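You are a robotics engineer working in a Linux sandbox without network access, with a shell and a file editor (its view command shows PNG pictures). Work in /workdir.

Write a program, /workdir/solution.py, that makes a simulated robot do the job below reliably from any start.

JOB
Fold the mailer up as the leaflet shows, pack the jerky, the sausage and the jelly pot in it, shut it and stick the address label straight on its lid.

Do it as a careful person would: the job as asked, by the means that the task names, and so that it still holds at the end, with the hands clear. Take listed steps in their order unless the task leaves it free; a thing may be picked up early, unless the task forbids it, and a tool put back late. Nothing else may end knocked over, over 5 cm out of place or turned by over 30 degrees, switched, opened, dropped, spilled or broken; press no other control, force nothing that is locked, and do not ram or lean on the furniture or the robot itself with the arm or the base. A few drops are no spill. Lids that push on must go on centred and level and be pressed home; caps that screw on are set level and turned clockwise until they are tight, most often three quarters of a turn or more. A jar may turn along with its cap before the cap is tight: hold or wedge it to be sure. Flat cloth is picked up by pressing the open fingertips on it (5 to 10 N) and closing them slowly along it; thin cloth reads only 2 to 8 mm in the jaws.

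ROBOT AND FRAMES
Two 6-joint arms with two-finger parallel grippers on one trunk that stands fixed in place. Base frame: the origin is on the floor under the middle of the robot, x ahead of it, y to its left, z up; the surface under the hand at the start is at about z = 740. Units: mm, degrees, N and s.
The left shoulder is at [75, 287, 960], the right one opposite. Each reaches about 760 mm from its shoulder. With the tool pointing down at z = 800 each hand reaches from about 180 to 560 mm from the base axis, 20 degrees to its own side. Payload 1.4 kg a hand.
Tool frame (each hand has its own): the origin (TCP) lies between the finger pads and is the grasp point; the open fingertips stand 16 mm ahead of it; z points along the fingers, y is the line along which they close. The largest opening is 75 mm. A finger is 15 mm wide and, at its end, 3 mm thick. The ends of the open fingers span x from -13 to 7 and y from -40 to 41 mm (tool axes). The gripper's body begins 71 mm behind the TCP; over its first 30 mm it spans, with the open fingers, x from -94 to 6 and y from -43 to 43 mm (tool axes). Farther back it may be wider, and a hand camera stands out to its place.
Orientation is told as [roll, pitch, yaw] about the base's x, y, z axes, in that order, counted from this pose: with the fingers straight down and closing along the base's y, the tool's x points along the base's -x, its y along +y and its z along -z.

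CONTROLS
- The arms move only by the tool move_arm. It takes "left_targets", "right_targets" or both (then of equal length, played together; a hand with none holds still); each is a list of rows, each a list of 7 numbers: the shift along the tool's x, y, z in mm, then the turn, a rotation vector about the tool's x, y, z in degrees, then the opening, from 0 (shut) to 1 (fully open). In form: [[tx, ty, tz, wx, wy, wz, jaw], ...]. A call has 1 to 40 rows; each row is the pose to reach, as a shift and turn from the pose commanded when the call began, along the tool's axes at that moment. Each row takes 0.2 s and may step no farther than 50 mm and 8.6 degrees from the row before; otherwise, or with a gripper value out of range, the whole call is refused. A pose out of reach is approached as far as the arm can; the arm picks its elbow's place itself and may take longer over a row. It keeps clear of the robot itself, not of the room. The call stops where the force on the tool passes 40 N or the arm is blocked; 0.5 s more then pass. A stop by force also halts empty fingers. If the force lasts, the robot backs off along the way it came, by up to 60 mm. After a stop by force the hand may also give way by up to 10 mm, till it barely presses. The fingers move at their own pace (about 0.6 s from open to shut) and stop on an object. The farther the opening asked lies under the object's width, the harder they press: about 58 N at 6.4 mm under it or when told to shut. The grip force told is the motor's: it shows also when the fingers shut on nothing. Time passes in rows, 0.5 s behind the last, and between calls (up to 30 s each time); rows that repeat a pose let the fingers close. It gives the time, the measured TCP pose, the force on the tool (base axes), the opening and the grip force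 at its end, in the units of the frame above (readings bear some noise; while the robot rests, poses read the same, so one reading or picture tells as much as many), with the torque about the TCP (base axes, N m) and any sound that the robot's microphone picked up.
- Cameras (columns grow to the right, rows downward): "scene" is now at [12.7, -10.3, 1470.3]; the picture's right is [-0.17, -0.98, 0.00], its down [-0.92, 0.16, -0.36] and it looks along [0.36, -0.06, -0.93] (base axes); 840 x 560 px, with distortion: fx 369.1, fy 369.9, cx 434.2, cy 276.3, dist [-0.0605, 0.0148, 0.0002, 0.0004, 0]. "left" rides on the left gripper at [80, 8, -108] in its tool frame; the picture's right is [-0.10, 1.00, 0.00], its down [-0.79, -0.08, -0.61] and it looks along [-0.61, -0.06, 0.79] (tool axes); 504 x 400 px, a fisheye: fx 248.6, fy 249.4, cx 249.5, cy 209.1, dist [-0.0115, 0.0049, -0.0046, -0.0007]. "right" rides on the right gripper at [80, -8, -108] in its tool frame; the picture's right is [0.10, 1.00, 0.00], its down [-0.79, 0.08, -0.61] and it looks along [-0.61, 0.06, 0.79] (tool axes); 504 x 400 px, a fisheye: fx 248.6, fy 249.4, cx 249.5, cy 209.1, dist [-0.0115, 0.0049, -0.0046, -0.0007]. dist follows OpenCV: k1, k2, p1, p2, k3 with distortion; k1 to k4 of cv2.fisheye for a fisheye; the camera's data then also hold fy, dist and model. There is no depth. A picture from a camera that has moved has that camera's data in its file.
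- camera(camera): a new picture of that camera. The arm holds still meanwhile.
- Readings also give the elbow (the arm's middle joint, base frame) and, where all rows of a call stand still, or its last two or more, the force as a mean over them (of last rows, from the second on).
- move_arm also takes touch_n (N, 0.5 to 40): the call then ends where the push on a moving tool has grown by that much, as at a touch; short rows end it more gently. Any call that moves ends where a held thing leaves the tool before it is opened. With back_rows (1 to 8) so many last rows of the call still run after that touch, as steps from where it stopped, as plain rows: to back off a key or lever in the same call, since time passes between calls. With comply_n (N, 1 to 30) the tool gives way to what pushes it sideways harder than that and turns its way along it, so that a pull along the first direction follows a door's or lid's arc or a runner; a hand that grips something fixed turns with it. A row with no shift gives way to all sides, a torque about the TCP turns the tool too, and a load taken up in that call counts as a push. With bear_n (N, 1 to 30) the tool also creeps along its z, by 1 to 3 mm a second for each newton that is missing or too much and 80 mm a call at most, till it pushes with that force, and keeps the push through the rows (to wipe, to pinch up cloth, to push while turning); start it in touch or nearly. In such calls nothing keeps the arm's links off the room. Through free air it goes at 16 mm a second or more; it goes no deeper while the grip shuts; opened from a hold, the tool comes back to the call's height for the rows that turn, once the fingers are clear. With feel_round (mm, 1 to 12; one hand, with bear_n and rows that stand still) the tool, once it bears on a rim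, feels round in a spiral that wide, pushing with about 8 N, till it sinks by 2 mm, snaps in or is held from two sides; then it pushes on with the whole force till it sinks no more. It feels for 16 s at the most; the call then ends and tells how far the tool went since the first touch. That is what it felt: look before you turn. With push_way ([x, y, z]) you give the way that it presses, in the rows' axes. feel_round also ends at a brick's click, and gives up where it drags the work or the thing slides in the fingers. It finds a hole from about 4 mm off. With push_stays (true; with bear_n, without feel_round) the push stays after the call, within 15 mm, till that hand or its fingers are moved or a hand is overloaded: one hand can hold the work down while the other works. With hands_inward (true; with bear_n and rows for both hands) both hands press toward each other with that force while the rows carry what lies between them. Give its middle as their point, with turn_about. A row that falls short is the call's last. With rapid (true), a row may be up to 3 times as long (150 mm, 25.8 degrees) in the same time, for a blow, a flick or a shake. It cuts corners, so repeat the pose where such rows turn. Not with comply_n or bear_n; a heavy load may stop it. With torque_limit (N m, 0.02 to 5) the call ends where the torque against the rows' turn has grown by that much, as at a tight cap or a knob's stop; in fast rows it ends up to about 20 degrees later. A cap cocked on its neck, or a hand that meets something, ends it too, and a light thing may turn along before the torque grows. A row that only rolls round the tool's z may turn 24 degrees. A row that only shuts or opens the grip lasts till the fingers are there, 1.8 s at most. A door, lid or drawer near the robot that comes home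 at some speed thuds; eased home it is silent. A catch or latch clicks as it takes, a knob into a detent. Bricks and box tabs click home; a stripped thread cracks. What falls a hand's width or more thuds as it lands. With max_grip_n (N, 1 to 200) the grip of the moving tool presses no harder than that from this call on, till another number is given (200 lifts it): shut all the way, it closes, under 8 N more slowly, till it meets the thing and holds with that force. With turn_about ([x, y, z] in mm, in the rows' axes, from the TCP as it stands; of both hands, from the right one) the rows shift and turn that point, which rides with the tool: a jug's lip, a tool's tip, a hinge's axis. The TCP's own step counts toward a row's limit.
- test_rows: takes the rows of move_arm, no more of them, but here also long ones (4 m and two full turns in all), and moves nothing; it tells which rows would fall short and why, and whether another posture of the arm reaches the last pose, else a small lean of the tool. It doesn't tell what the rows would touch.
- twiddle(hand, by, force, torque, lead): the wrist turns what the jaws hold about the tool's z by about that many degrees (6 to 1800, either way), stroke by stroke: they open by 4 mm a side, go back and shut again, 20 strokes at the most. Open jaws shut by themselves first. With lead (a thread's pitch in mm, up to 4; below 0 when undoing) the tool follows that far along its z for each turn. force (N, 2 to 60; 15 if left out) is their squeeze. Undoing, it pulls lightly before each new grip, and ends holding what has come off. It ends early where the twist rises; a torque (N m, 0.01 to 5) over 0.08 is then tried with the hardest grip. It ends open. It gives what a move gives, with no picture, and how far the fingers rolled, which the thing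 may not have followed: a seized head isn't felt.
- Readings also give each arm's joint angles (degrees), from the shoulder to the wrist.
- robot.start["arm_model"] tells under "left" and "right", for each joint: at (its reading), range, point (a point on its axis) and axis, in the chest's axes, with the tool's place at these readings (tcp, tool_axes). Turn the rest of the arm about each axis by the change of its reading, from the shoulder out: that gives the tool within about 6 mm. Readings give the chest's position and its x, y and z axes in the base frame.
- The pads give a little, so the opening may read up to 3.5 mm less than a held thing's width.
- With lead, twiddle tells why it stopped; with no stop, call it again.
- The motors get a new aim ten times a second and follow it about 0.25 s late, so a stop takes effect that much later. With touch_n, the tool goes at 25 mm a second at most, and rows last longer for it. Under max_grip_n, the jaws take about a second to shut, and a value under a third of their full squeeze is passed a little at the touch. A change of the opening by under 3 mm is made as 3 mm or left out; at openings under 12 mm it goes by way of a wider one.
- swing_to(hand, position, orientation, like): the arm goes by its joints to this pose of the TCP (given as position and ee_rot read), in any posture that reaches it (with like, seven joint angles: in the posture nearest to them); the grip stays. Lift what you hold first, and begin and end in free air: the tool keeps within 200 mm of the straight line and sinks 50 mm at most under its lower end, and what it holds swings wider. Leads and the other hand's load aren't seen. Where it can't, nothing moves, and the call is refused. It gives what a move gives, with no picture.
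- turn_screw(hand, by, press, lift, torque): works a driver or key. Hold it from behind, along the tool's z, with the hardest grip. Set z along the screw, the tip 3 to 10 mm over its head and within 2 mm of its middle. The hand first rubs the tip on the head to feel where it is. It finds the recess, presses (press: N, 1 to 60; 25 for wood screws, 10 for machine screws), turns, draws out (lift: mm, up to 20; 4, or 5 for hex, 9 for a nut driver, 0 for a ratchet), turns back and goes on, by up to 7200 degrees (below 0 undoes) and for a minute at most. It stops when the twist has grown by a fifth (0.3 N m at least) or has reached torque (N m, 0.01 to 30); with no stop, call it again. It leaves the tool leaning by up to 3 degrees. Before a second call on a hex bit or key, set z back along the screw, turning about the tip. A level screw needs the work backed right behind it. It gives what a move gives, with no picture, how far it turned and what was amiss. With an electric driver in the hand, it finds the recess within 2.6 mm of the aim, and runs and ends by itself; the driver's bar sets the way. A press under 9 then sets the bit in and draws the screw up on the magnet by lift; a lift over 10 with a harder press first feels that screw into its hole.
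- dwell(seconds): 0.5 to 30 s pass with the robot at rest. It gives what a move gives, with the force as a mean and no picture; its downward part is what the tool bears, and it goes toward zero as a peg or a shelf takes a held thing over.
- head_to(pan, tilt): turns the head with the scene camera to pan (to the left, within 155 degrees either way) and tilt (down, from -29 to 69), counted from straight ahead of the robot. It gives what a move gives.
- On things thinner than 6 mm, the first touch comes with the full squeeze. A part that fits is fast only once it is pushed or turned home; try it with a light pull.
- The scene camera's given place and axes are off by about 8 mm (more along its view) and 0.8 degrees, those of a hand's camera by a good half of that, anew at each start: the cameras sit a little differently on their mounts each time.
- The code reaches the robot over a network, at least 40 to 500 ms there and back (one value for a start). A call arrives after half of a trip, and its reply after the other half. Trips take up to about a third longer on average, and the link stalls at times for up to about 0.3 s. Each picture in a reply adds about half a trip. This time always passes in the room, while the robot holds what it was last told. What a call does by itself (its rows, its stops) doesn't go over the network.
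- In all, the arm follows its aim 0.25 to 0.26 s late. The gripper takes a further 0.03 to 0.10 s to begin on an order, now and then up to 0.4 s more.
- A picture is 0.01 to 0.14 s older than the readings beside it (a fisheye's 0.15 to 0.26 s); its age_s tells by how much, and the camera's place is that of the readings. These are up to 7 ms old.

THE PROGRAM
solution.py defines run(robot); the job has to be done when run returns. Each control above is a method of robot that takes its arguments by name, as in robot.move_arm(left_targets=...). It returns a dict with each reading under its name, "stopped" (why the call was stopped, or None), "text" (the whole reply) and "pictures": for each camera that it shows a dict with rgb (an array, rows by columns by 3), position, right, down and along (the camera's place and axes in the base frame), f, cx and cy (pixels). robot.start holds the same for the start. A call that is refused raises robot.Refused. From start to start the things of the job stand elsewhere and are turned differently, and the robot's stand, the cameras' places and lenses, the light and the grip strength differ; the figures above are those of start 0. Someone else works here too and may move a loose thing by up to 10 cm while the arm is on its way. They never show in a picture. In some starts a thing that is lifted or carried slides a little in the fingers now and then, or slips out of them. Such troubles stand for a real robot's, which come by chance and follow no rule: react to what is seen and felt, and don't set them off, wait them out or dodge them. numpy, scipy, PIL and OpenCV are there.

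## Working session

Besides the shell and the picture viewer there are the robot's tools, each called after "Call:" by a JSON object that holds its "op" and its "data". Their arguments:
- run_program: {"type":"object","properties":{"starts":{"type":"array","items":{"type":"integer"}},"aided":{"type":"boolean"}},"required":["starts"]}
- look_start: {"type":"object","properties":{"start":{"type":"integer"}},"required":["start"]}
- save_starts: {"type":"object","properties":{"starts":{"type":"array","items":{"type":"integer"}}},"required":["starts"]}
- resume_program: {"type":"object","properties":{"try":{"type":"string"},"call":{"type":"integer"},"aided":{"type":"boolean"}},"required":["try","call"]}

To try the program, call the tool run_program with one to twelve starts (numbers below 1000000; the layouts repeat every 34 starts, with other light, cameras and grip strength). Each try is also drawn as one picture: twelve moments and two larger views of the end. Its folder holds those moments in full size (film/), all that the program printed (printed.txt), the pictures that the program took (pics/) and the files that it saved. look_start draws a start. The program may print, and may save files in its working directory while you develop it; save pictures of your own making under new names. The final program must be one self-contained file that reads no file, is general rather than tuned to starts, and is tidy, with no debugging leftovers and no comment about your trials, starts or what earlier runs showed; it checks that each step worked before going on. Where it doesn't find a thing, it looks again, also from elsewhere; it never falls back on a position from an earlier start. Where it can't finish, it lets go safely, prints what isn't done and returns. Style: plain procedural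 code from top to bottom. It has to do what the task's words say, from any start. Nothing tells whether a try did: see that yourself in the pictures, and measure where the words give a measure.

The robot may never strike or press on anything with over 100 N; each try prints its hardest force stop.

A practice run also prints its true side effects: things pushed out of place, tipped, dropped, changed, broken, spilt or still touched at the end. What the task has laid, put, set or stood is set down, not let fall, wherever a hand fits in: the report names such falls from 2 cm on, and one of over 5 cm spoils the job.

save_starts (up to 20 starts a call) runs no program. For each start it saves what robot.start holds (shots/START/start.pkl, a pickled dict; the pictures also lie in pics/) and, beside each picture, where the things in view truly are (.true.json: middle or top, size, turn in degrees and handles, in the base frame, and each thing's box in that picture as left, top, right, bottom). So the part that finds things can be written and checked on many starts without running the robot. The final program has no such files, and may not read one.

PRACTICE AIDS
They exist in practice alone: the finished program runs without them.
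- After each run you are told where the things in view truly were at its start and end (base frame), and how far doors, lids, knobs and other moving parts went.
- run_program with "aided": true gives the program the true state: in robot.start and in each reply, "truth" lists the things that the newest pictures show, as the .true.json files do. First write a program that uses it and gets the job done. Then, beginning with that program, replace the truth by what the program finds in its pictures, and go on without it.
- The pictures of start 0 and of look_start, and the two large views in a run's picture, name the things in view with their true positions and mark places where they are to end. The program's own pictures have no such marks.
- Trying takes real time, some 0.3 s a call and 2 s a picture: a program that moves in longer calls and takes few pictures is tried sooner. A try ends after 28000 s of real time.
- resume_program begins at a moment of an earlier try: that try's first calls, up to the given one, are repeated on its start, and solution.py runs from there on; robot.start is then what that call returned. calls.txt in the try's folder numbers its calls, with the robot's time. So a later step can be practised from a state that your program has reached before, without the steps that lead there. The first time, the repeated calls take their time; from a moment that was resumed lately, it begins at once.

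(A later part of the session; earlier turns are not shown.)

```bash
cd /workdir; cat src/3_room.py; cat src/9_run.py
```

```text
# ---------------------------------------------------------------- finding and carrying the foods

GRIP_FORCE = 8
GRIP_HEIGHT = {'sausage': 9, 'jerky': 7, 'jelly pot': 14}  # of the fingertips over the thing's foot
MAP_CORNER, MAP_CELL, MAP_SHAPE = vec(0, -900), 4, (450, 250)


def locate(name, near=None):
    """Find a food or the label, near a place or anywhere on its side of the table, from several sides if need be."""
    hand = 'right' if name == 'label' else 'left'
    s, best = SIDE[hand], None
    region = ((450, s * 270), 380) if near is None else (near, 140)
    for spot, camera in product((None, (400, 330), (400, 130), (330, 480)), ('scene', hand)):
        if spot and camera == 'scene':
            travel(hand, tip(vec(spot[0], s * spot[1], 960), DOWN, OPEN))
        found = find_thing(take_picture(camera), name, *region)
        if found and found.place[0] < S.table.back and (not best or found.score > best.score):
            best = found
        if best and best.score > (.65 if name == 'label' else .5):
            break
    if not best:
        raise Failure(f'the {name} was not found')
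    S.things[name] = best
    return best


def locate_nearby(name):
    """Find a food with the left hand's camera near where it was, or else anywhere."""
    found = find_thing(take_picture('left'), name, S.things[name].place, 130)
    if not found or found.score < .5:
        park('left')
        return locate(name)
    S.things[name] = found
    return found


def rectangle(place, turn, length, width):
    corners = vec([1, 1, 0], [-1, 1, 0], [-1, -1, 0], [1, -1, 0]) * (length / 2, width / 2, 0)
    return place + corners @ rot(Z, turn).T


def footprint(name):
    return rectangle(S.things[name].place, S.things[name].turn, *THINGS[name].size[:2])


def label_way(label):
    """The direction from the label's free end, which faces the robot, into the feeder."""
    way = rot(Z, label.turn) @ X
    return way * np.sign(way[0])


def feeder_outline():
    label = S.things['label']
    return closed_line(rectangle(label.place + 42 * label_way(label), label.turn, 120, 120), 10)


def room_from(polygons):
    """A function that tells how far points on the table lie from the nearest of these polygons."""
    taken = draw(MAP_SHAPE, [(polygon[:, :2] - MAP_CORNER) / MAP_CELL for polygon in polygons])
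    distance = cv2.distanceTransform(1 - taken, cv2.DIST_L2, 5).clip(0, 100) * MAP_CELL
    return lambda points: sample(distance, (points[..., :2] - MAP_CORNER) / MAP_CELL)


def room_from_others(name):
    return room_from([footprint(other) for other in FOODS if other != name and other not in S.packed])


def holding_pose(name, place, R, lift=0):
    return tip(place + Z * (GRIP_HEIGHT[name] + lift), R)


def holding_ease(name, place, R, room, lifts=(0, 45, 90)):
    """The ease of coming down on a place with these tool axes; `room` is that from the other foods."""
    balls = holding_pose(name, place, R)[0] + HAND_BALLS[:, :3] @ R.T
    clear = np.maximum(room(balls), balls[:, 2] - TABLE_Z - 38) - HAND_BALLS[:, 3]
    return min(clear.min(), *(ease('left', holding_pose(name, place, R, lift)) for lift in lifts)) - S.wariness[name]


def closing_across(turn, tilt):
    """Tool axes that close across the direction `turn`."""
    way = rot(Z, turn) @ X
    return tilted(-way, tilt, way)


def grasps(name, tilts=(0, 10, 20), thing=None, least=4):
    """Tool axes with which the left hand can take a food where it lies, or as `thing` would lie; the best first."""
    thing, room, options = thing or S.things[name], room_from_others(name), []
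    fingers = rectangle(-6.5 * X, 0, 27, THINGS[name].size[1] + 28)
    for turn in range(0, 360, 20) if name == 'jelly pot' else (thing.turn, thing.turn + 180):
        finger_room = room(thing.place + fingers @ rot(Z, turn).T).min()
        for tilt in tilts:
            R = closing_across(turn, tilt)
            spare = holding_ease(name, thing.place, R, room)
            if spare > least:
                options.append((abs(tilt) - min(20, spare) - 4 * min(12, finger_room), R))
    return [R for _, R in sorted(options, key=lambda option: option[0])]


def drag_nearer(name):
    """Take a food that no proper grasp reaches by one end, askew if need be, and drag it along the table."""
    thing, room, (length, width, _) = S.things[name], room_from_others(name), THINGS[name].size
    shift, options = 80 * unit(vec(430, 340, TABLE_Z) - thing.place), []
    for along, flip, skew, tilt in product((1, -1), (0, 180), range(-20, 21, 10), range(-30, 51, 10)):
        end, R = thing.place + rot(Z, thing.turn) @ X * along * .6 * (length - width), closing_across(thing.turn + flip + skew, tilt)
        spare = min(holding_ease(name, end + share * shift, R, room, (0, 45)) for share in (0, .5, 1))
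        options.append((10 * min(4, spare) - abs(skew) - abs(tilt) / 3, end, R))
    _, end, R = max(options, key=lambda option: option[0])
    travel('left', (*holding_pose(name, end, R, 45)[:2], OPEN), 100)
    move('left', holding_pose(name, end, R, 2), step=10)
    jaws('left', 0, GRIP_FORCE)
    move('left', holding_pose(name, end + shift, R, 2), step=10)
    jaws('left', OPEN)
    lift_off('left', height=70)
    thing.place = thing.place + shift


def pick(name, plan):
    """Take a food with the left hand. plan() gives the tool axes to use and what else goes with them."""
    width = THINGS[name].size[1]
    for _ in range(5):
        choice = plan()
        if not choice:
            return None
        R, place, turn = choice[0], S.things[name].place, S.things[name].turn
        travel('left', (*holding_pose(name, place, R, 60)[:2], min(OPEN, width + 22)), 100)
        seen = locate_nearby(name)
        turned = 0 if name == 'jelly pot' else wrap(2 * (seen.turn - turn)) / 2
        if np.linalg.norm(seen.place - place) > 15 or abs(turned) > 8:
            continue
        R = rot(Z, turned) @ R
        over, down = (holding_pose(name, seen.place, R, lift) for lift in (40, 0))
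        travel('left', (*over[:2], min(OPEN, width + 22)), 0 if np.linalg.norm(where('left') - place) < 100 else 100)
        trail = (where('left') - over[0] - R @ TIP) * (1, 1, 0)
        if move('left', (down[0] - .7 * trail, R, None), step=12):
            S.wariness[name] += 6  # something was in the way: the next grasp has to have more room
        if where('left')[2] < TABLE_Z + GRIP_HEIGHT[name] + 7:
            jaws('left', 0, GRIP_FORCE)
            if abs(jaw_gap('left') - width) < 9:
                move('left', holding_pose(name, seen.place, R, 48), step=15)
                if holds(name):
                    return rot(Z, -turned) @ R, *choice[1:]
            jaws('left', min(OPEN, width + 22))
        move('left', holding_pose(name, seen.place, R, 90))
        locate_nearby(name)
    raise Failure(f'the {name} could not be picked up')


def holds(name):
    return abs(jaw_gap('left') - THINGS[name].size[1]) < 12


def lies_in(name, keep_out):
    return keep_out(closed_line(footprint(name), 10)).min() < 4


def free_spot(name, keep_out):
    """A grasp for a food and the handiest place outside `keep_out` where that grasp can set it."""
    thing, others = S.things[name], room_from_others(name)
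    outline = closed_line(footprint(name), 15) - thing.place
    places = vec(450, 450, TABLE_Z) + square(260, 13).reshape(-1, 3)
    options = []
    for turn in [0] if name == 'jelly pot' else np.arange(0, 180, 15):
        points = places[:, None] + outline @ rot(Z, turn).T
        on_table = (points[..., 0].min(1) > S.table.front + 8) & (points[..., 1].max(1) < S.table.left - 12) & \
                   (points[..., 0].max(1) < S.table.back - 15)
        room = np.minimum(keep_out(points).min(1) - 12, others(points).min(1) - 30)
        cost = np.abs(np.hypot(*(places - shoulder('left'))[:, :2].T) - 350).clip(110) - 3 * room.clip(0, 12) + \
            .15 * np.linalg.norm(places - thing.place, axis=1)
        options += [(cost[i], places[i], turn) for i in np.flatnonzero(on_table & (room > 0))]
    ways, spare = [R for tilt in (0, 10, 20, -10, 30, -20, 40, -30, 50) for R in grasps(name, [tilt])[:2]], None
    for _, place, turn in sorted(options, key=lambda option: option[0])[:100]:
        spins = sorted(range(-150, 151, 30), key=abs) if name == 'jelly pot' else (turn, turn + 180)
        choice = next(((R, place, spin) for R, spin in product(ways, spins)
                       if holding_ease(name, place, rot(Z, spin) @ R, others) > 4), None)
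        if choice and grasps(name, thing=SimpleNamespace(place=place, turn=thing.turn + turn), least=10):
            return choice
        spare = spare or choice
    return spare if lies_in(name, keep_out) else None


def set_aside(name, keep_out):
    """Move a food to a free place within easy reach."""
    choice = pick(name, lambda: free_spot(name, keep_out))
    if choice:
        R, place, spin = choice
        R = rot(Z, spin) @ R
        travel('left', holding_pose(name, place, R, 48))
        if holds(name):
            move('left', holding_pose(name, place, R, 12), holding_pose(name, place, R), step=10)
        jaws('left', min(OPEN, THINGS[name].size[1] + 20))
        move('left', holding_pose(name, place, R, 90))
        S.things[name].place = place
    else:
        drag_nearer(name)
    locate_nearby(name)


# ---------------------------------------------------------------- making room and laying out the blank

BLANK_MIDDLE = vec(0, 45, 0)
BLANK_RADIUS = 280
CREEP = .35
DRAG_POINTS = [(x, y) for x in (-65, 65) for y in (-96, 0, 96, 165, 220, 280)] + [(x, 0) for x in (-210, -135, 135, 210)]


def choose_spots():
    """Where the floor is to lie for the walls, for the right side and for the rest: clear of the feeder."""
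    x = max(385, S.table.front + 80)
    dx, y = (feeder_outline() - (x, 0, 0))[:, :2].T

    def clear_of_disc(radius):
        return np.max(y + np.sqrt((radius ** 2 - dx ** 2).clip(0)), where=np.abs(dx) < radius, initial=-999)

    def clear_of_strip(near, far, width):
        return np.max(y + width, where=(dx > near) & (dx < far), initial=-30)

    walls = max(clear_of_strip(-70, 150, 271), clear_of_disc(BLANK_RADIUS + 12) - BLANK_MIDDLE[1], clear_of_disc(265))
    right = max(walls, clear_of_strip(-70, 150, 387), clear_of_strip(-180, 300, 345))
    S.spots = {'walls': (x, walls, 0), 'right': (x, right, -90), 'rest': (x, clear_of_strip(-200, 200, 250), -90)}


def blank_route():
    """Poses of the blank's middle from where it lies to its place for the walls: first shifted, then turned."""
    x, y, yaw = S.spots['walls']
    start, goal = box_point(*BLANK_MIDDLE), vec(x, y, TABLE_Z) + BLANK_MIDDLE
    corner = vec(start[0], goal[1], TABLE_Z) if goal[1] > start[1] else vec(goal[0], start[1], TABLE_Z)
    corner = (start + goal) / 4 + corner / 2
    turn = wrap(yaw - S.box['yaw'])
    route = [(middle, S.box['yaw']) for a, b in ((start, corner), (corner, goal))
             for middle in np.linspace(a, b, int(np.linalg.norm(b - a) / 20) + 1, endpoint=False)]
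    return route + [(goal, S.box['yaw'] + part) for part in np.linspace(0, turn, int(abs(turn) / 6) + 2)]


def work_area():
    """Room from all that the card and the hands will sweep on the table."""
    boxes = []
    for middle, yaw in blank_route():
        x, y, _ = middle - rot(Z, yaw) @ BLANK_MIDDLE
        boxes.append({**S.box, 'x': x, 'y': y, 'yaw': yaw})
    for x, y, yaw in np.linspace(S.spots['walls'], S.spots['right'], 13):
        boxes.append({**S.box, 'x': x, 'y': y, 'yaw': yaw, 'back': 90, 'front': 90})
    x, y, _ = S.spots['walls']
    rest = S.spots['rest'][1]
    hands = [rectangle(vec(x + ahead, start + width / 2, 0), 0, depth, width)
             for ahead, depth, start, width in ((42, 150, y, 450), (35, 150, rest, 380), (170, 660, rest, 310))]
    return room_from(hands + [rim for box in boxes for rim in np.split(card_points(box)[0], RIM_ENDS)])


def make_room():
    """Move the foods that lie where the mailer is to be folded."""
    locate('label')
    choose_spots()
    for name in FOODS:
        locate(name)
    keep_out = work_area()
    for _ in range(10):
        in_the_way = [name for name in FOODS if lies_in(name, keep_out)]
        if not in_the_way:
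            return
        set_aside(next((name for name in in_the_way if free_spot(name, keep_out)), in_the_way[0]), keep_out)
    raise Failure('the foods could not be moved out of the way')


def drag_poses(points, route, card):
    """Both hands' poses with their fingertips on two points of the blank, as far as they can follow its route.

    The fingertips creep on the card, so they go farther than it is meant to; they must not leave it.
    """
    poses, last, (first_middle, first_yaw) = [], None, route[0]
    for middle, yaw in route:
        spots = middle + CREEP * (middle - first_middle) + \
            (np.c_[points, (3, 3)] - BLANK_MIDDLE) @ rot(Z, yaw + CREEP * (yaw - first_yaw)).T
        crept, apart = first_middle + (spots - middle) @ rot(Z, yaw - first_yaw), spots[0] - spots[1]
        if apart[1] < 120 or np.linalg.norm(apart) < 185 or spots[:, 0].min() < S.table.front + 20 or \
                card(crept[:, None, None] + square(15, 15)).max() > 4:
            break
        pair = {}
        for hand, spot, way in zip(SIDE, spots, unit(spots - last + 1e-6) if poses else np.zeros((2, 3))):
            p, R, _ = tip(spot, tilted(-SIDE[hand] * unit(apart), 20, rot(Z, -35 * SIDE[hand]) @ (shoulder(hand) - spot)))
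            if min(ease(hand, (p + lift * Z, R)) for lift in (0, 70)) < 10:
                return poses
            pair[hand] = SimpleNamespace(p=p, R=R, pressed=lean(hand, (p, R, 0), 5 * way - 10 * Z))
            if ease(hand, pair[hand].pressed) < 0:
                return poses
        poses, last = poses + [pair], spots
    return poses


def drag_blank():
    """Press both hands on the blank and take it as far along its route as they can."""
    route, card = blank_route(), room_from(np.split(card_points(S.box)[0], RIM_ENDS))
    pairs = sorted(product(DRAG_POINTS, repeat=2), key=lambda pair: -np.hypot(*np.subtract(*pair)))
    poses = max((drag_poses(pair, route, card) for pair in pairs), key=len)
    if len(poses) < 2:
        raise Failure('the blank lies out of reach')
    move_hands({hand: [(first.p + 70 * Z, first.R, 0)] for hand, first in poses[0].items()}, step=40)
    move_hands({hand: [(poses[0][hand].p + 10 * Z, None, 0), poses[0][hand].pressed] for hand in SIDE}, step=15)
    move_hands({hand: [pair[hand].pressed for pair in poses[1:]] for hand in SIDE}, step=15)
    lift_off('left', 'right', height=70)
    middle, yaw = route[len(poses) - 1]
    S.box['x'], S.box['y'], _ = middle - rot(Z, yaw) @ BLANK_MIDDLE
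    S.box['yaw'] = wrap(yaw)


def is_at(spot, slack):
    x, y, yaw = S.spots[spot]
    return np.hypot(S.box['x'] - x, S.box['y'] - y) < slack and abs(wrap(S.box['yaw'] - yaw)) < 5


def lay_out_blank():
    """Bring the blank in front of the robot, its lid to the left."""
    park('left', 'right')
    for _ in range(14):
        look('left', 'right')
        if is_at('walls', 15):
            return park('left', 'right')
        drag_blank()
    raise Failure('the blank could not be laid out')


# ---------------------------------------------------------------- the job

STEPS = (
    ('finding the blank', calibrate),
    ('making room', make_room),
    ('laying out the blank', lay_out_blank),
    ('folding up the front wall', fold_front_wall),
    ('folding up the back wall', fold_back_wall),
    ('turning', lambda: carry_to('right')),
    ('folding in the right ears', lambda: fold_ears('right')),
    ('locking the right side', lambda: fold_side('right')),
    ('folding in the left ears', lambda: fold_ears('left')),
    ('locking the left side', lambda: fold_side('left')),
    ('packing the sausage', lambda: pack('sausage')),
    ('packing the jerky', lambda: pack('jerky')),
    ('packing the jelly pot', lambda: pack('jelly pot')),
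    ('folding in the wings of the lid', crease_wings),
    ('folding in the tuck flap', crease_flap),
    ('shutting the lid', shut_lid),
    ('sticking the label on', stick_label),
)


def begin(robot):
    S.robot, S.reply = robot, robot.start
    S.command = {hand: (*read_pose(hand), min(OPEN, jaw_gap(hand))) for hand in SIDE}
    S.errors = {'scene': np.zeros(6), 'left': np.zeros(15), 'right': np.zeros(15)}
    S.adrift, S.things, S.packed, S.fixed, S.clicks = set(SIDE), {}, [], {}, 0
    S.walls, S.wariness = np.full(2, np.inf), dict.fromkeys(FOODS, 0)


def let_go():
    """Set down a food that the left hand may hold, and take both hands away."""
    if S.command['left'][2] == 0 and jaw_gap('left') > 25:
        p, R, _ = commanded('left')
        move('left', (p - Z * (where('left')[2] - TABLE_Z - 8), R, None), step=5, touch_n=8)
    move_hands({hand: [(None, None, np.clip(jaw_gap(hand) + 15, 35, OPEN))] for hand in SIDE})
    lift_off(*SIDE)
    park(*SIDE)


def run(robot):
    begin(robot)
    for number, (_, step) in enumerate(STEPS):
        try:
            step()
        except Failure as failure:
            print(f'Stopped: {failure}. Not done:', ', '.join(name for name, _ in STEPS[number:]))
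            with suppress(Failure):
                let_go()
            return
    print('The mailer is folded, packed, shut and labelled.')
```

```bash
cd /workdir; cat src/4_fold.py
```

```text
# ---------------------------------------------------------------- lifting flat panels

def hold_down(hand, point, R, bias):
    """Press the floor on the table with shut fingertips."""
    travel(hand, tip(point + 110 * Z, R, 0))
    touch = tip(point + 4 * Z, R)
    move(hand, tip(point + 25 * Z, R), step=25)
    move(hand, touch, lean(hand, touch, -4 * Z), step=8)
    spot = vec(*point[:2], where(hand)[2])
    if spot[2] > TABLE_Z + 12:
        raise Failure(f'the {hand} hand did not get down to the floor of the mailer')
    for force in (19, 15, 12):
        if not move(hand, lean(hand, tip(spot, R), bias - force * Z), step=6):
            break


def toward_robot(way):
    across = np.cross(Z, way)
    return across if across[0] < 0 else -across


def lifter(hand, edge, way, radius):
    """What a hand needs to swing a panel up: its free edge, the way to its hinge and how far that is."""
    camera_side = toward_robot(way)
    return SimpleNamespace(hand=hand, edge=edge, way=way, radius=radius, camera_side=camera_side, ground=0, shift=0,
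                           face=3 * np.sign(frame(-Z, camera_side)[:, 1] @ way))


def at_edge(lift, ahead, height, push=0, up=0, tilt=-8, back=0):
    """Shut fingertips, flat side first, `ahead` of where the edge lay; `back` leans the hand toward the robot."""
    R = rot(np.cross(Z, lift.camera_side), back) @ tilted(lift.way, tilt, lift.camera_side)
    pose = tip(lift.edge + ahead * lift.way + (lift.ground + height) * Z, R, 0, y=lift.face)
    return lean(lift.hand, pose, push * lift.way + up * Z)


def on_arc(lift, angle, reach, force=0, push=0, tilt=45, back=0, under=2):
    """Fingertips on the panel's underside, `reach` from its hinge; `push` is a force toward the hinge."""
    c, s = cos_sin(angle)
    return at_edge(lift, lift.shift + lift.radius - reach * c - under * s, reach * s + under * (.75 - c),
                   push * c + force * s, force * c - push * s, tilt, back)


def got_to(lift):
    offset = where(lift.hand, vec(0, lift.face, TIP[2])) - lift.edge
    return offset @ lift.way, offset[2] - lift.ground


def creep_to_edge(lift, aim):
    """The fingertips would stick on the table, so they float just over it until the edge stops them."""
    height = 1.5
    move(lift.hand, at_edge(lift, aim - 4, height + 3), at_edge(lift, aim, height), step=6)
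    for _ in range(14):
        ahead, over = got_to(lift)
        if aim - ahead > 12 or ahead > 9:
            break
        height += np.clip(1 - over, -1, 1)
        aim += 3.5 * (abs(1 - over) < .7 or aim - ahead > 6)
        move(lift.hand, at_edge(lift, ahead, height, .17 * (aim - ahead)))
    ahead = got_to(lift)[0]
    move(lift.hand, *[at_edge(lift, ahead, 0, 1.5, -2.5)] * 2, at_edge(lift, ahead, 0, 2.8, -1), step=4)
    lift.shift = np.clip(got_to(lift)[0], -8, 8)


def hook(lift, first_lift, crease):
    """Get the fingertips under the free edge of a flat panel and lift it by 20 degrees.

    The edge is first raised by friction and let go, which leaves a gap under it for the second
    go. `crease` is the force that bends it.
    """
    hand = lift.hand
    travel(hand, at_edge(lift, -18, 90))
    move(hand, at_edge(lift, -18, 15), step=25)
    move(hand, at_edge(lift, -16, 3), at_edge(lift, -16, 0, 0, -3), step=8)
    lift.ground += np.clip(got_to(lift)[1], -5, 5)
    move(hand, at_edge(lift, -16, 5))
    creep_to_edge(lift, -12)
    move(hand, *(at_edge(lift, lift.shift, first_lift + more, 2.8, 2.2) for more in (-1, 0)), step=3)
    move(hand, at_edge(lift, lift.shift - 12, first_lift + 2), step=10)
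    creep_to_edge(lift, lift.shift - 10)
    firm, yielding = max(2.8, crease), 10 if crease > 3 else 20
    arc = [on_arc(lift, angle, lift.radius, 1 + crease * min(1, angle / yielding), 2.8 if angle < 5 else firm, tilt, under=0)
           for angle, tilt in ((1, 0), (2, 10), (3, 20), (4, 30), (6, 40), (8, 45), (12, 45), (16, 45), (20, 45))]
    move(hand, *arc[:6], step=5)
    move(hand, *arc[6:], step=8)


# ---------------------------------------------------------------- front and back wall

def overbend(lift, start, tilt, force):
    """Bend a wall far over, until its ears meet the sides with this force, so that it springs back to upright."""
    follow(lift.hand, [on_arc(lift, angle, 56, tilt=tilt) for angle in (*np.arange(start, 140, 8), 143)], 22)
    for angle in np.arange(146, 163, 2):
        follow(lift.hand, [on_arc(lift, angle, 56, tilt=tilt)], 26)
        c, s = cos_sin(angle)
        if felt(lift.hand) @ (s * lift.way + c * Z) > force:
            break
    dwell(20)
    move(lift.hand, on_arc(lift, 130, 56, 4, tilt=tilt), on_arc(lift, 105, 56, 2, tilt=tilt),
         on_arc(lift, 75, 56, tilt=tilt), on_arc(lift, 25, 56, tilt=55), step=15)


def look_at_walls(**expected):
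    """Look with both hands aside. Bending a wall far over also bends its ears and the lid back."""
    ranges = {'front': (0, 110), 'back': (0, 110), 'lid': (-70, 50)}
    ranges.update({f'{side} {wall} ear': (-50, 130) for side in SIDE for wall in ('front', 'back')})
    park('left', 'right')
    look('left', 'right', **{name: (expected.get(name, S.box[name]), *limits) for name, limits in ranges.items()
                             if name in ('front', 'back') or S.box[PANELS[name][0]] > 30})


def fold_front_wall():
    for _ in range(6):
        way = box_way(0, 1, 0)
        lift = lifter('right', box_point(25, -131, 0), way, 69)
        hold_down('left', box_point(25, 25, 0), tilted(-way, 30, toward_robot(way)), -2.5 * way)
        if S.box['front'] < 25:
            hook(lift, 4, 4.5)
            move('right', on_arc(lift, 30, 66, 4, 3), on_arc(lift, 45, 58, 4, 1),
                 *(on_arc(lift, angle, 55, 4.5) for angle in (60, 75, 85)), step=8)
            look('right', front=(75, 0, 110))
        else:
            travel('right', on_arc(lift, 45, 160))
            move('right', on_arc(lift, 8, 95), on_arc(lift, 12, 60), on_arc(lift, S.box['front'] - 10, 56), step=15)
        if S.box['front'] >= 25:
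            overbend(lift, S.box['front'] + 10, 45, 12)
            S.box['front'] = 85
        move('right', on_arc(lift, 20, 110), on_arc(lift, 45, 160), step=25)
        lift_off('left')
        look_at_walls()
        if S.box['front'] > 72:
            return
    raise Failure('the front wall could not be folded up')


def fold_back_wall():
    """The lid is lifted by its flap; the fingertips then slide down it to the back wall."""
    for _ in range(6):
        way = box_way(0, -1, 0)
        lift = lifter('left', box_point(0, 313, 0), way, 251)
        hold_down('right', box_point(0, -24, 0), tilted(-way, 10, toward_robot(way)), -2.5 * way)
        if S.box['back'] + S.box['lid'] < 30:
            hook(lift, 35, 1.3)
            move('left', on_arc(lift, 22, 240, 1.5, 1, 60), on_arc(lift, 24, 212, 1.5, 1, 70), on_arc(lift, 28, 172, 2, 1, 70),
                 on_arc(lift, 40, 160, 2, 0, 68), on_arc(lift, 55, 150, 2, 0, 66), on_arc(lift, 70, 140, 2, 0, 65), step=15)
            move('left', on_arc(lift, 68, 100, 2, 0, 65), on_arc(lift, 66, 56, 3, 1, 65), on_arc(lift, 85, 56, 5, 0, 60), step=12)
            look('left', back=(80, 0, 110), lid=(0, -40, 40))
        else:
            travel('left', on_arc(lift, 20, 290, tilt=55))
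            move('left', on_arc(lift, 14, 255, tilt=62), on_arc(lift, 18, 130, tilt=65), on_arc(lift, 25, 56, tilt=58), step=20)
        if S.box['back'] >= 25:
            overbend(lift, S.box['back'] + 5, 52, 18)
            S.box.update(back=80, lid=-30)
        move('left', on_arc(lift, 20, 130, tilt=65), on_arc(lift, 20, 255, tilt=62), step=20)
        lift_off('right')
        look_at_walls()
        if S.box['back'] > 68:
            return
    raise Failure('the back wall could not be folded up')


def carrying_poses(hand, heading, goal):
    """Poses that pinch the front wall and slide the mailer toward `goal`, as far as the hand reaches."""
    start = vec(S.box['x'], S.box['y'], S.box['yaw'])
    change = vec(*(goal[:2] - start[:2]), wrap(goal[2] - start[2]))
    along = 35 * np.sign(box_way(1, 0, 0) @ vec(-.5, SIDE[hand], 0)) * (abs(change[2]) > 25)
    poses = []
    for x, y, yaw in np.linspace(start, start + change, 13):
        p, R, _ = tip(vec(x, y, TABLE_Z) + rot(Z, yaw) @ vec(along, -63, 38), frame(-Z, rot(Z, yaw + heading) @ X))
        if min(ease(hand, (p + height * Z, R)) for height in (0, 70)) < 5:
            break
        poses.append(((p, R, None), {'x': x, 'y': y, 'yaw': yaw}))
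    return hand, poses


def carry_to(spot, slack=12):
    """Slide the mailer to a spot by its front wall, in as many bites as it takes."""
    for _ in range(6):
        if is_at(spot, slack):
            return
        hands = ('right', 'left') if S.box['yaw'] < -50 else ('right',)
        hand, route = max((carrying_poses(hand, heading, vec(*S.spots[spot])) for hand in hands for heading in (0, 180)),
                          key=lambda option: len(option[1]))
        if len(route) < 2:
            break
        (p, R, _), away = route[0][0], box_way(0, -7, 0)
        travel(hand, (p + away + 70 * Z, R, 60))
        move(hand, (p + away + 12 * Z, R, None), (p, R, None), step=20)
        jaws(hand, 0, 30)
        move(hand, *(pose for pose, _ in route[1:]), step=15)
        jaws(hand, 45)
        lift_off(hand, height=70)
        S.box.update(route[-1][1])
        look_at_walls()
    raise Failure('the mailer could not be brought into place')


# ---------------------------------------------------------------- the sides

EAR_ANGLES = (-35, 0, 45, 90, 150)
# At these angles of an ear: the bearing of the wrist from the fingertips, the tilt, the camera's bearing,
# and how far from the hinge and how high the fingertips touch.
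EAR_HAND = {'front': ((-58, -58, -42, -22, -10), (20, 39, 45, 52, 55), (-15, -35, -55, -70, -80), [43] * 5, [13] * 5),
            'back': ((12, 11, 4, -25, -40), (53, 53, 55, 56, 61), (-80, -77, -80, -110, -128),
                     (40, 39, 40, 39, 36), (13, 13, 13, 13, 25))}


def hold_floor(side):
    s = -SIDE[side]
    R = rot(box_way(1, 0, 0), 23) @ tilted(box_way(s, 0, 0), 8, box_way(0, -1, 0))
    hold_down(OTHER[side], box_point(-45 * s, -14, 0), R, box_way(s, 0, 0))


def release_floor(side):
    """The holding hand leans outward as it rises, for the other one is near by now."""
    hand, outward = OTHER[side], box_way(SIDE[side], 0, 0)
    R = rot(np.cross(Z, outward), 14) @ true_pose(hand, read_joints(hand), S.errors[hand])[1]
    move(hand, tip(where(hand) + 15 * outward + 110 * Z, R), step=20)


def on_ear(side, wall, angle, off=(0, 0, 0)):
    """Fingertips low down on an ear's outer face; `off` shifts them outward, away from the floor and up."""
    s, e = -SIDE[side], 1 if wall == 'back' else -1
    (c, n), (ce, ne) = cos_sin(S.box[wall]), cos_sin(angle)
    up, inward = vec(0, e * c, n), vec(0, -e * n, c)
    bearing, tilt, camera, reach, height = (np.interp(angle, EAR_ANGLES, values) for values in EAR_HAND[wall])
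    outward, camera_side = (box_way(*(rot(Z, turn) @ X * (s, 1, 1))) for turn in (bearing - off[0] / 4, camera))
    point = vec(97.5 * s, 61.5 * e, 1.5) + height * up + reach * (ce * s * X + ne * inward) + vec(s, e, 1) * off
    return against(box_point(*point), box_way(*(ce * inward - ne * s * X)), tilted(-outward, tilt, camera_side))


def fold_ear(side, wall):
    """Push an ear round until it nearly lies against its wall; it springs back to square."""
    start = np.clip(S.box[f'{side} {wall} ear'] - 22, -55, 60)
    off = (55, 8, 4) if wall == 'back' and start < 40 else (0, 0, 0)
    travel(side, on_ear(side, wall, start, np.add(off, (0, 0, 100))))
    move(side, on_ear(side, wall, start, off), on_ear(side, wall, start), step=20)
    follow(side, [on_ear(side, wall, angle) for angle in (*np.arange(start + 15, 145, 15), 152, 152)], 4)
    dwell(8)
    move(side, *(on_ear(side, wall, angle) for angle in (130, 100, 75, 55)), step=15)
    move(side, on_ear(side, wall, 55, (45, 0, 10)), on_ear(side, wall, 55, (55, 0, 100)), step=25)


def behind_wing(side, back, lid, off=0, x=105):
    """Fingertips `off` behind the lid's wing, with back wall and lid at these angles."""
    s = -SIDE[side]
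    (c, n), (cl, nl) = cos_sin(back), cos_sin(back + lid)
    point, normal = box_point(x * s, 61.5 + 69 * c + 80 * cl, 1.5 + 69 * n + 80 * nl), box_way(0, -nl, cl)
    return against(point - off * normal, normal, tilted(unit(box_way(-s, .15, 0)), 66, box_way(0, -1, 0)))


def right_back_wall(side):
    """Push the lid forward until the back ear stands on the floor, and on, so that it weighs less on the wall."""
    start = S.box['back'], S.box['lid']
    p, R, _ = behind_wing(side, *start, 30, 180)
    travel(side, (p + 40 * Z, R, 0))
    move(side, (p, R, 0), behind_wing(side, *start, 30), step=20)
    follow(side, [behind_wing(side, *angles) for angles in (*np.linspace(start, (92, 12), 7), (92, 12))], 3)
    dwell(4)
    move(side, behind_wing(side, 85, -10), behind_wing(side, 85, -10, 20), behind_wing(side, 85, -10, 20, 180), step=12)
    lift_off(side, height=40)
    S.box.update(back=85, lid=-10)


def right_front_wall(side):
    s = -SIDE[side]
    R = rot(box_way(1, 0, 0), 10) @ tilted(box_way(-s, 0, 0), 20, box_way(-s, -.7, 0))

    def at(y, z, force=0):
        return lean(side, tip(box_point(80 * s, y, z), R, 0), box_way(0, force, 0))

    travel(side, at(-105, 110))
    move(side, at(-105, 45), at(-80, 45), at(-64, 45, 1.5), step=15)
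    move(side, at(-95, 50), at(-95, 110), step=20)
    S.box['front'] = 85


def raise_side(side):
    """Stand the side's outer and inner wall up as one; the fingertips stay behind the inner wall."""
    s = -SIDE[side]
    for _ in range(5):
        lift = lifter(side, box_point(246 * s, -8, 0), box_way(-s, 0, 0), 145)
        hook(lift, 20, 1.8)
        move(side, *(on_arc(lift, angle, reach, force, push, tilt, np.interp(angle, (20, 75), (0, 25))) for angle, reach, force, push, tilt in (
            (30, 138, 1.5, 1, 50), (45, 125, 1.5, 0, 50), (60, 118, 1.5, 0, 45), (75, 118, 2, 0, 45), (88, 118, 2, 0, 45))), step=12)
        look(side, **{side + '_outer': (75, 0, 100), side + '_top': (8, 0, 40), side + '_inner': (8, 0, 40)})
        if S.box[side + ' outer'] > 40:
            p, R, _ = on_arc(lift, 90, 122)
            return in_box(p + R @ TIP)[0] * s - 105.8
    raise Failure(f'the {side} side could not be lifted')


def rolling(side, shift, angle, tilt, force, gap):
    """The inner of the open fingers on the inner wall, which has come over by this angle in all."""
    s, (c, n) = -SIDE[side], cos_sin(angle)
    inward = box_way(-s, 0, 0)
    R = rot(box_way(1, 0, 0), np.interp(angle, (150, 225), (25, 35))) @ tilted(inward, tilt, box_way(0, -1, 0))
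    finger = np.sign(R[:, 1] @ inward) * gap / 2
    x = np.interp(angle, (90, 180, 270), (100.9, 98.5, 94)) + 50 * c + np.interp(angle, (90, 180, 270), (4, 2, 1.5)) * n
    z = np.interp(angle, (180, 270), (74, 70)) + 50 * n - 2 * c
    point = box_point(s * (shift + x), np.interp(angle, (150, 225), (-8, 22)), z)
    return lean(side, tip(point, R, gap, y=finger), force * (inward * n + Z * c), vec(0, finger, TIP[2]))


def roll_over(side, shift):
    """Bend the inner wall over the ears with one finger, while the other keeps the outer wall up."""
    move(side, *(rolling(side, shift, 90, 45, 2.5, gap) for gap in range(0, 76, 15)), step=10)
    move(side, *(rolling(side, shift, *stage) for stage in (
        (105, 42, 4, 75), (120, 36, 4, 75), (135, 28, 4, 75), (150, 18, 4, 75), (165, 8, 4, 75), (185, 0, 4, 72))), step=10)


def regain_side(side):
    """Get the jaws back astride a side that has sprung open."""
    s = -SIDE[side]

    def at(x, z, tilt, gap, force=0):
        R = rot(box_way(1, 0, 0), 25) @ tilted(box_way(-s, 0, 0), tilt, box_way(0, -1, 0))
        finger = np.sign(R[:, 1] @ box_way(s, 0, 0)) * gap / 2
        return lean(side, tip(box_point(s * x, 0, z), R, gap, y=finger), box_way(-s * force, 0, 0))

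    travel(side, at(185, 110, 45, OPEN))
    move(side, at(185, 35, 45, OPEN), at(140, 35, 45, OPEN, 1), at(104, 45, 45, OPEN, 3), at(104, 55, 20, 62, 3), step=12)


def astride(side, shift, height, gap, down=0, pitch=45):
    """Both fingers down along the double wall; at the full pitch the crook of the hand lies on its top."""
    point = box_point(-SIDE[side] * (shift + 97.5), pitch - 10, height)
    pose = tip(point, rot(box_way(1, 0, 0), pitch) @ frame(-Z, box_way(0, -1, 0)), gap)
    return lean(side, pose, -down * Z, vec(8, 0, -65))


def lock_side(side, shift):
    """Squeeze the walls together and press the tabs into their slots."""
    move(side, *(rolling(side, shift, angle, 0, force, gap) for angle, force, gap in (
        (200, 3, 62), (212, 3, 52), (225, 2, 44), (240, 1, 34), (250, 1, 30))), step=6)
    release_floor(side)
    for height in (12, 16):  # the top must be free to rise while the tabs sweep over the floor
        move(side, astride(side, shift, height, 30, pitch=35), step=5)
        jaws(side, 0)
        if jaw_gap(side) < 15:
            break
    jaws(side, 14)
    move(side, astride(side, shift, 18, 14, 3), step=5)
    for _ in range(3):
        jaws(side, 0, 6)  # a harder grip would keep the walls from sliding on the ears
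        move(side, astride(side, shift, 18, 0, 20), step=4)
        jaws(side, 20)
        if S.clicks >= 2:
            break
        move(side, astride(side, shift, 22, 14, 2), step=8)
    move(side, astride(side, shift, 25, 35), step=8)
    move(side, astride(side, shift, 115, 35), step=20)


def wall_ranges():
    return {'front': (S.box['front'], 50, 100), 'back': (S.box['back'], 50, 100), 'lid': (S.box['lid'], -70, 50)}


def right_walls(side):
    """The ears of a wall that leans outward stand too high for a side to roll over them."""
    if 'back' not in S.fixed:
        right_back_wall(side)
        right_front_wall(side)
        look(side, **wall_ranges())


def fold_ears(side):
    carry_to('right' if side == 'right' else 'rest')
    hold_floor(side)
    ears = {wall: f'{side} {wall} ear' for wall in ('front', 'back')}
    for enough in (78, 78, 72, 50):
        undone = [wall for wall, ear in ears.items() if S.box[ear] < enough]
        if not undone:
            return right_walls(side)
        for wall in undone:
            fold_ear(side, wall)
        view = look(side, **dict.fromkeys(ears.values(), (85, -50, 110)), **wall_ranges())[0]
        for ear in ears.values():
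            if S.box[ear] > 25:  # an ear that is seen edge-on is easily taken for its shadow
                S.box[ear] = max(S.box[ear], ear_angle(view, ear))
    raise Failure(f'the {side} ears could not be folded in')


def fold_side(side):
    """Roll a side over its ears until its tabs are heard to click in and it is seen to stand."""
    shift = raise_side(side)
    roll_over(side, shift)
    for _ in range(4):
        S.clicks = 0
        lock_side(side, shift)
        park('left', 'right')
        locked = {side + ' ' + part: 90 for part in ('outer', 'top', 'inner', 'front ear', 'back ear')}
        S.box.update(locked, front=88, back=88)
        look('left', 'right', lid=(S.box['lid'], -70, 50), **{side + '_outer': (90, 20, 95)})
        if S.clicks and S.box[side + ' outer'] > 75:
            S.fixed.update(locked, front=88, back=88)
            return S.box.update(S.fixed)
        look('left', 'right', **wall_ranges(), **{side + '_outer': (50, 20, 95), side + '_top': (40, 10, 100), side + '_inner': (70, 30, 120)})
        hold_floor(side)
        right_walls(side)
        regain_side(side)
        shift = 0
    raise Failure(f'the {side} side could not be locked')
```

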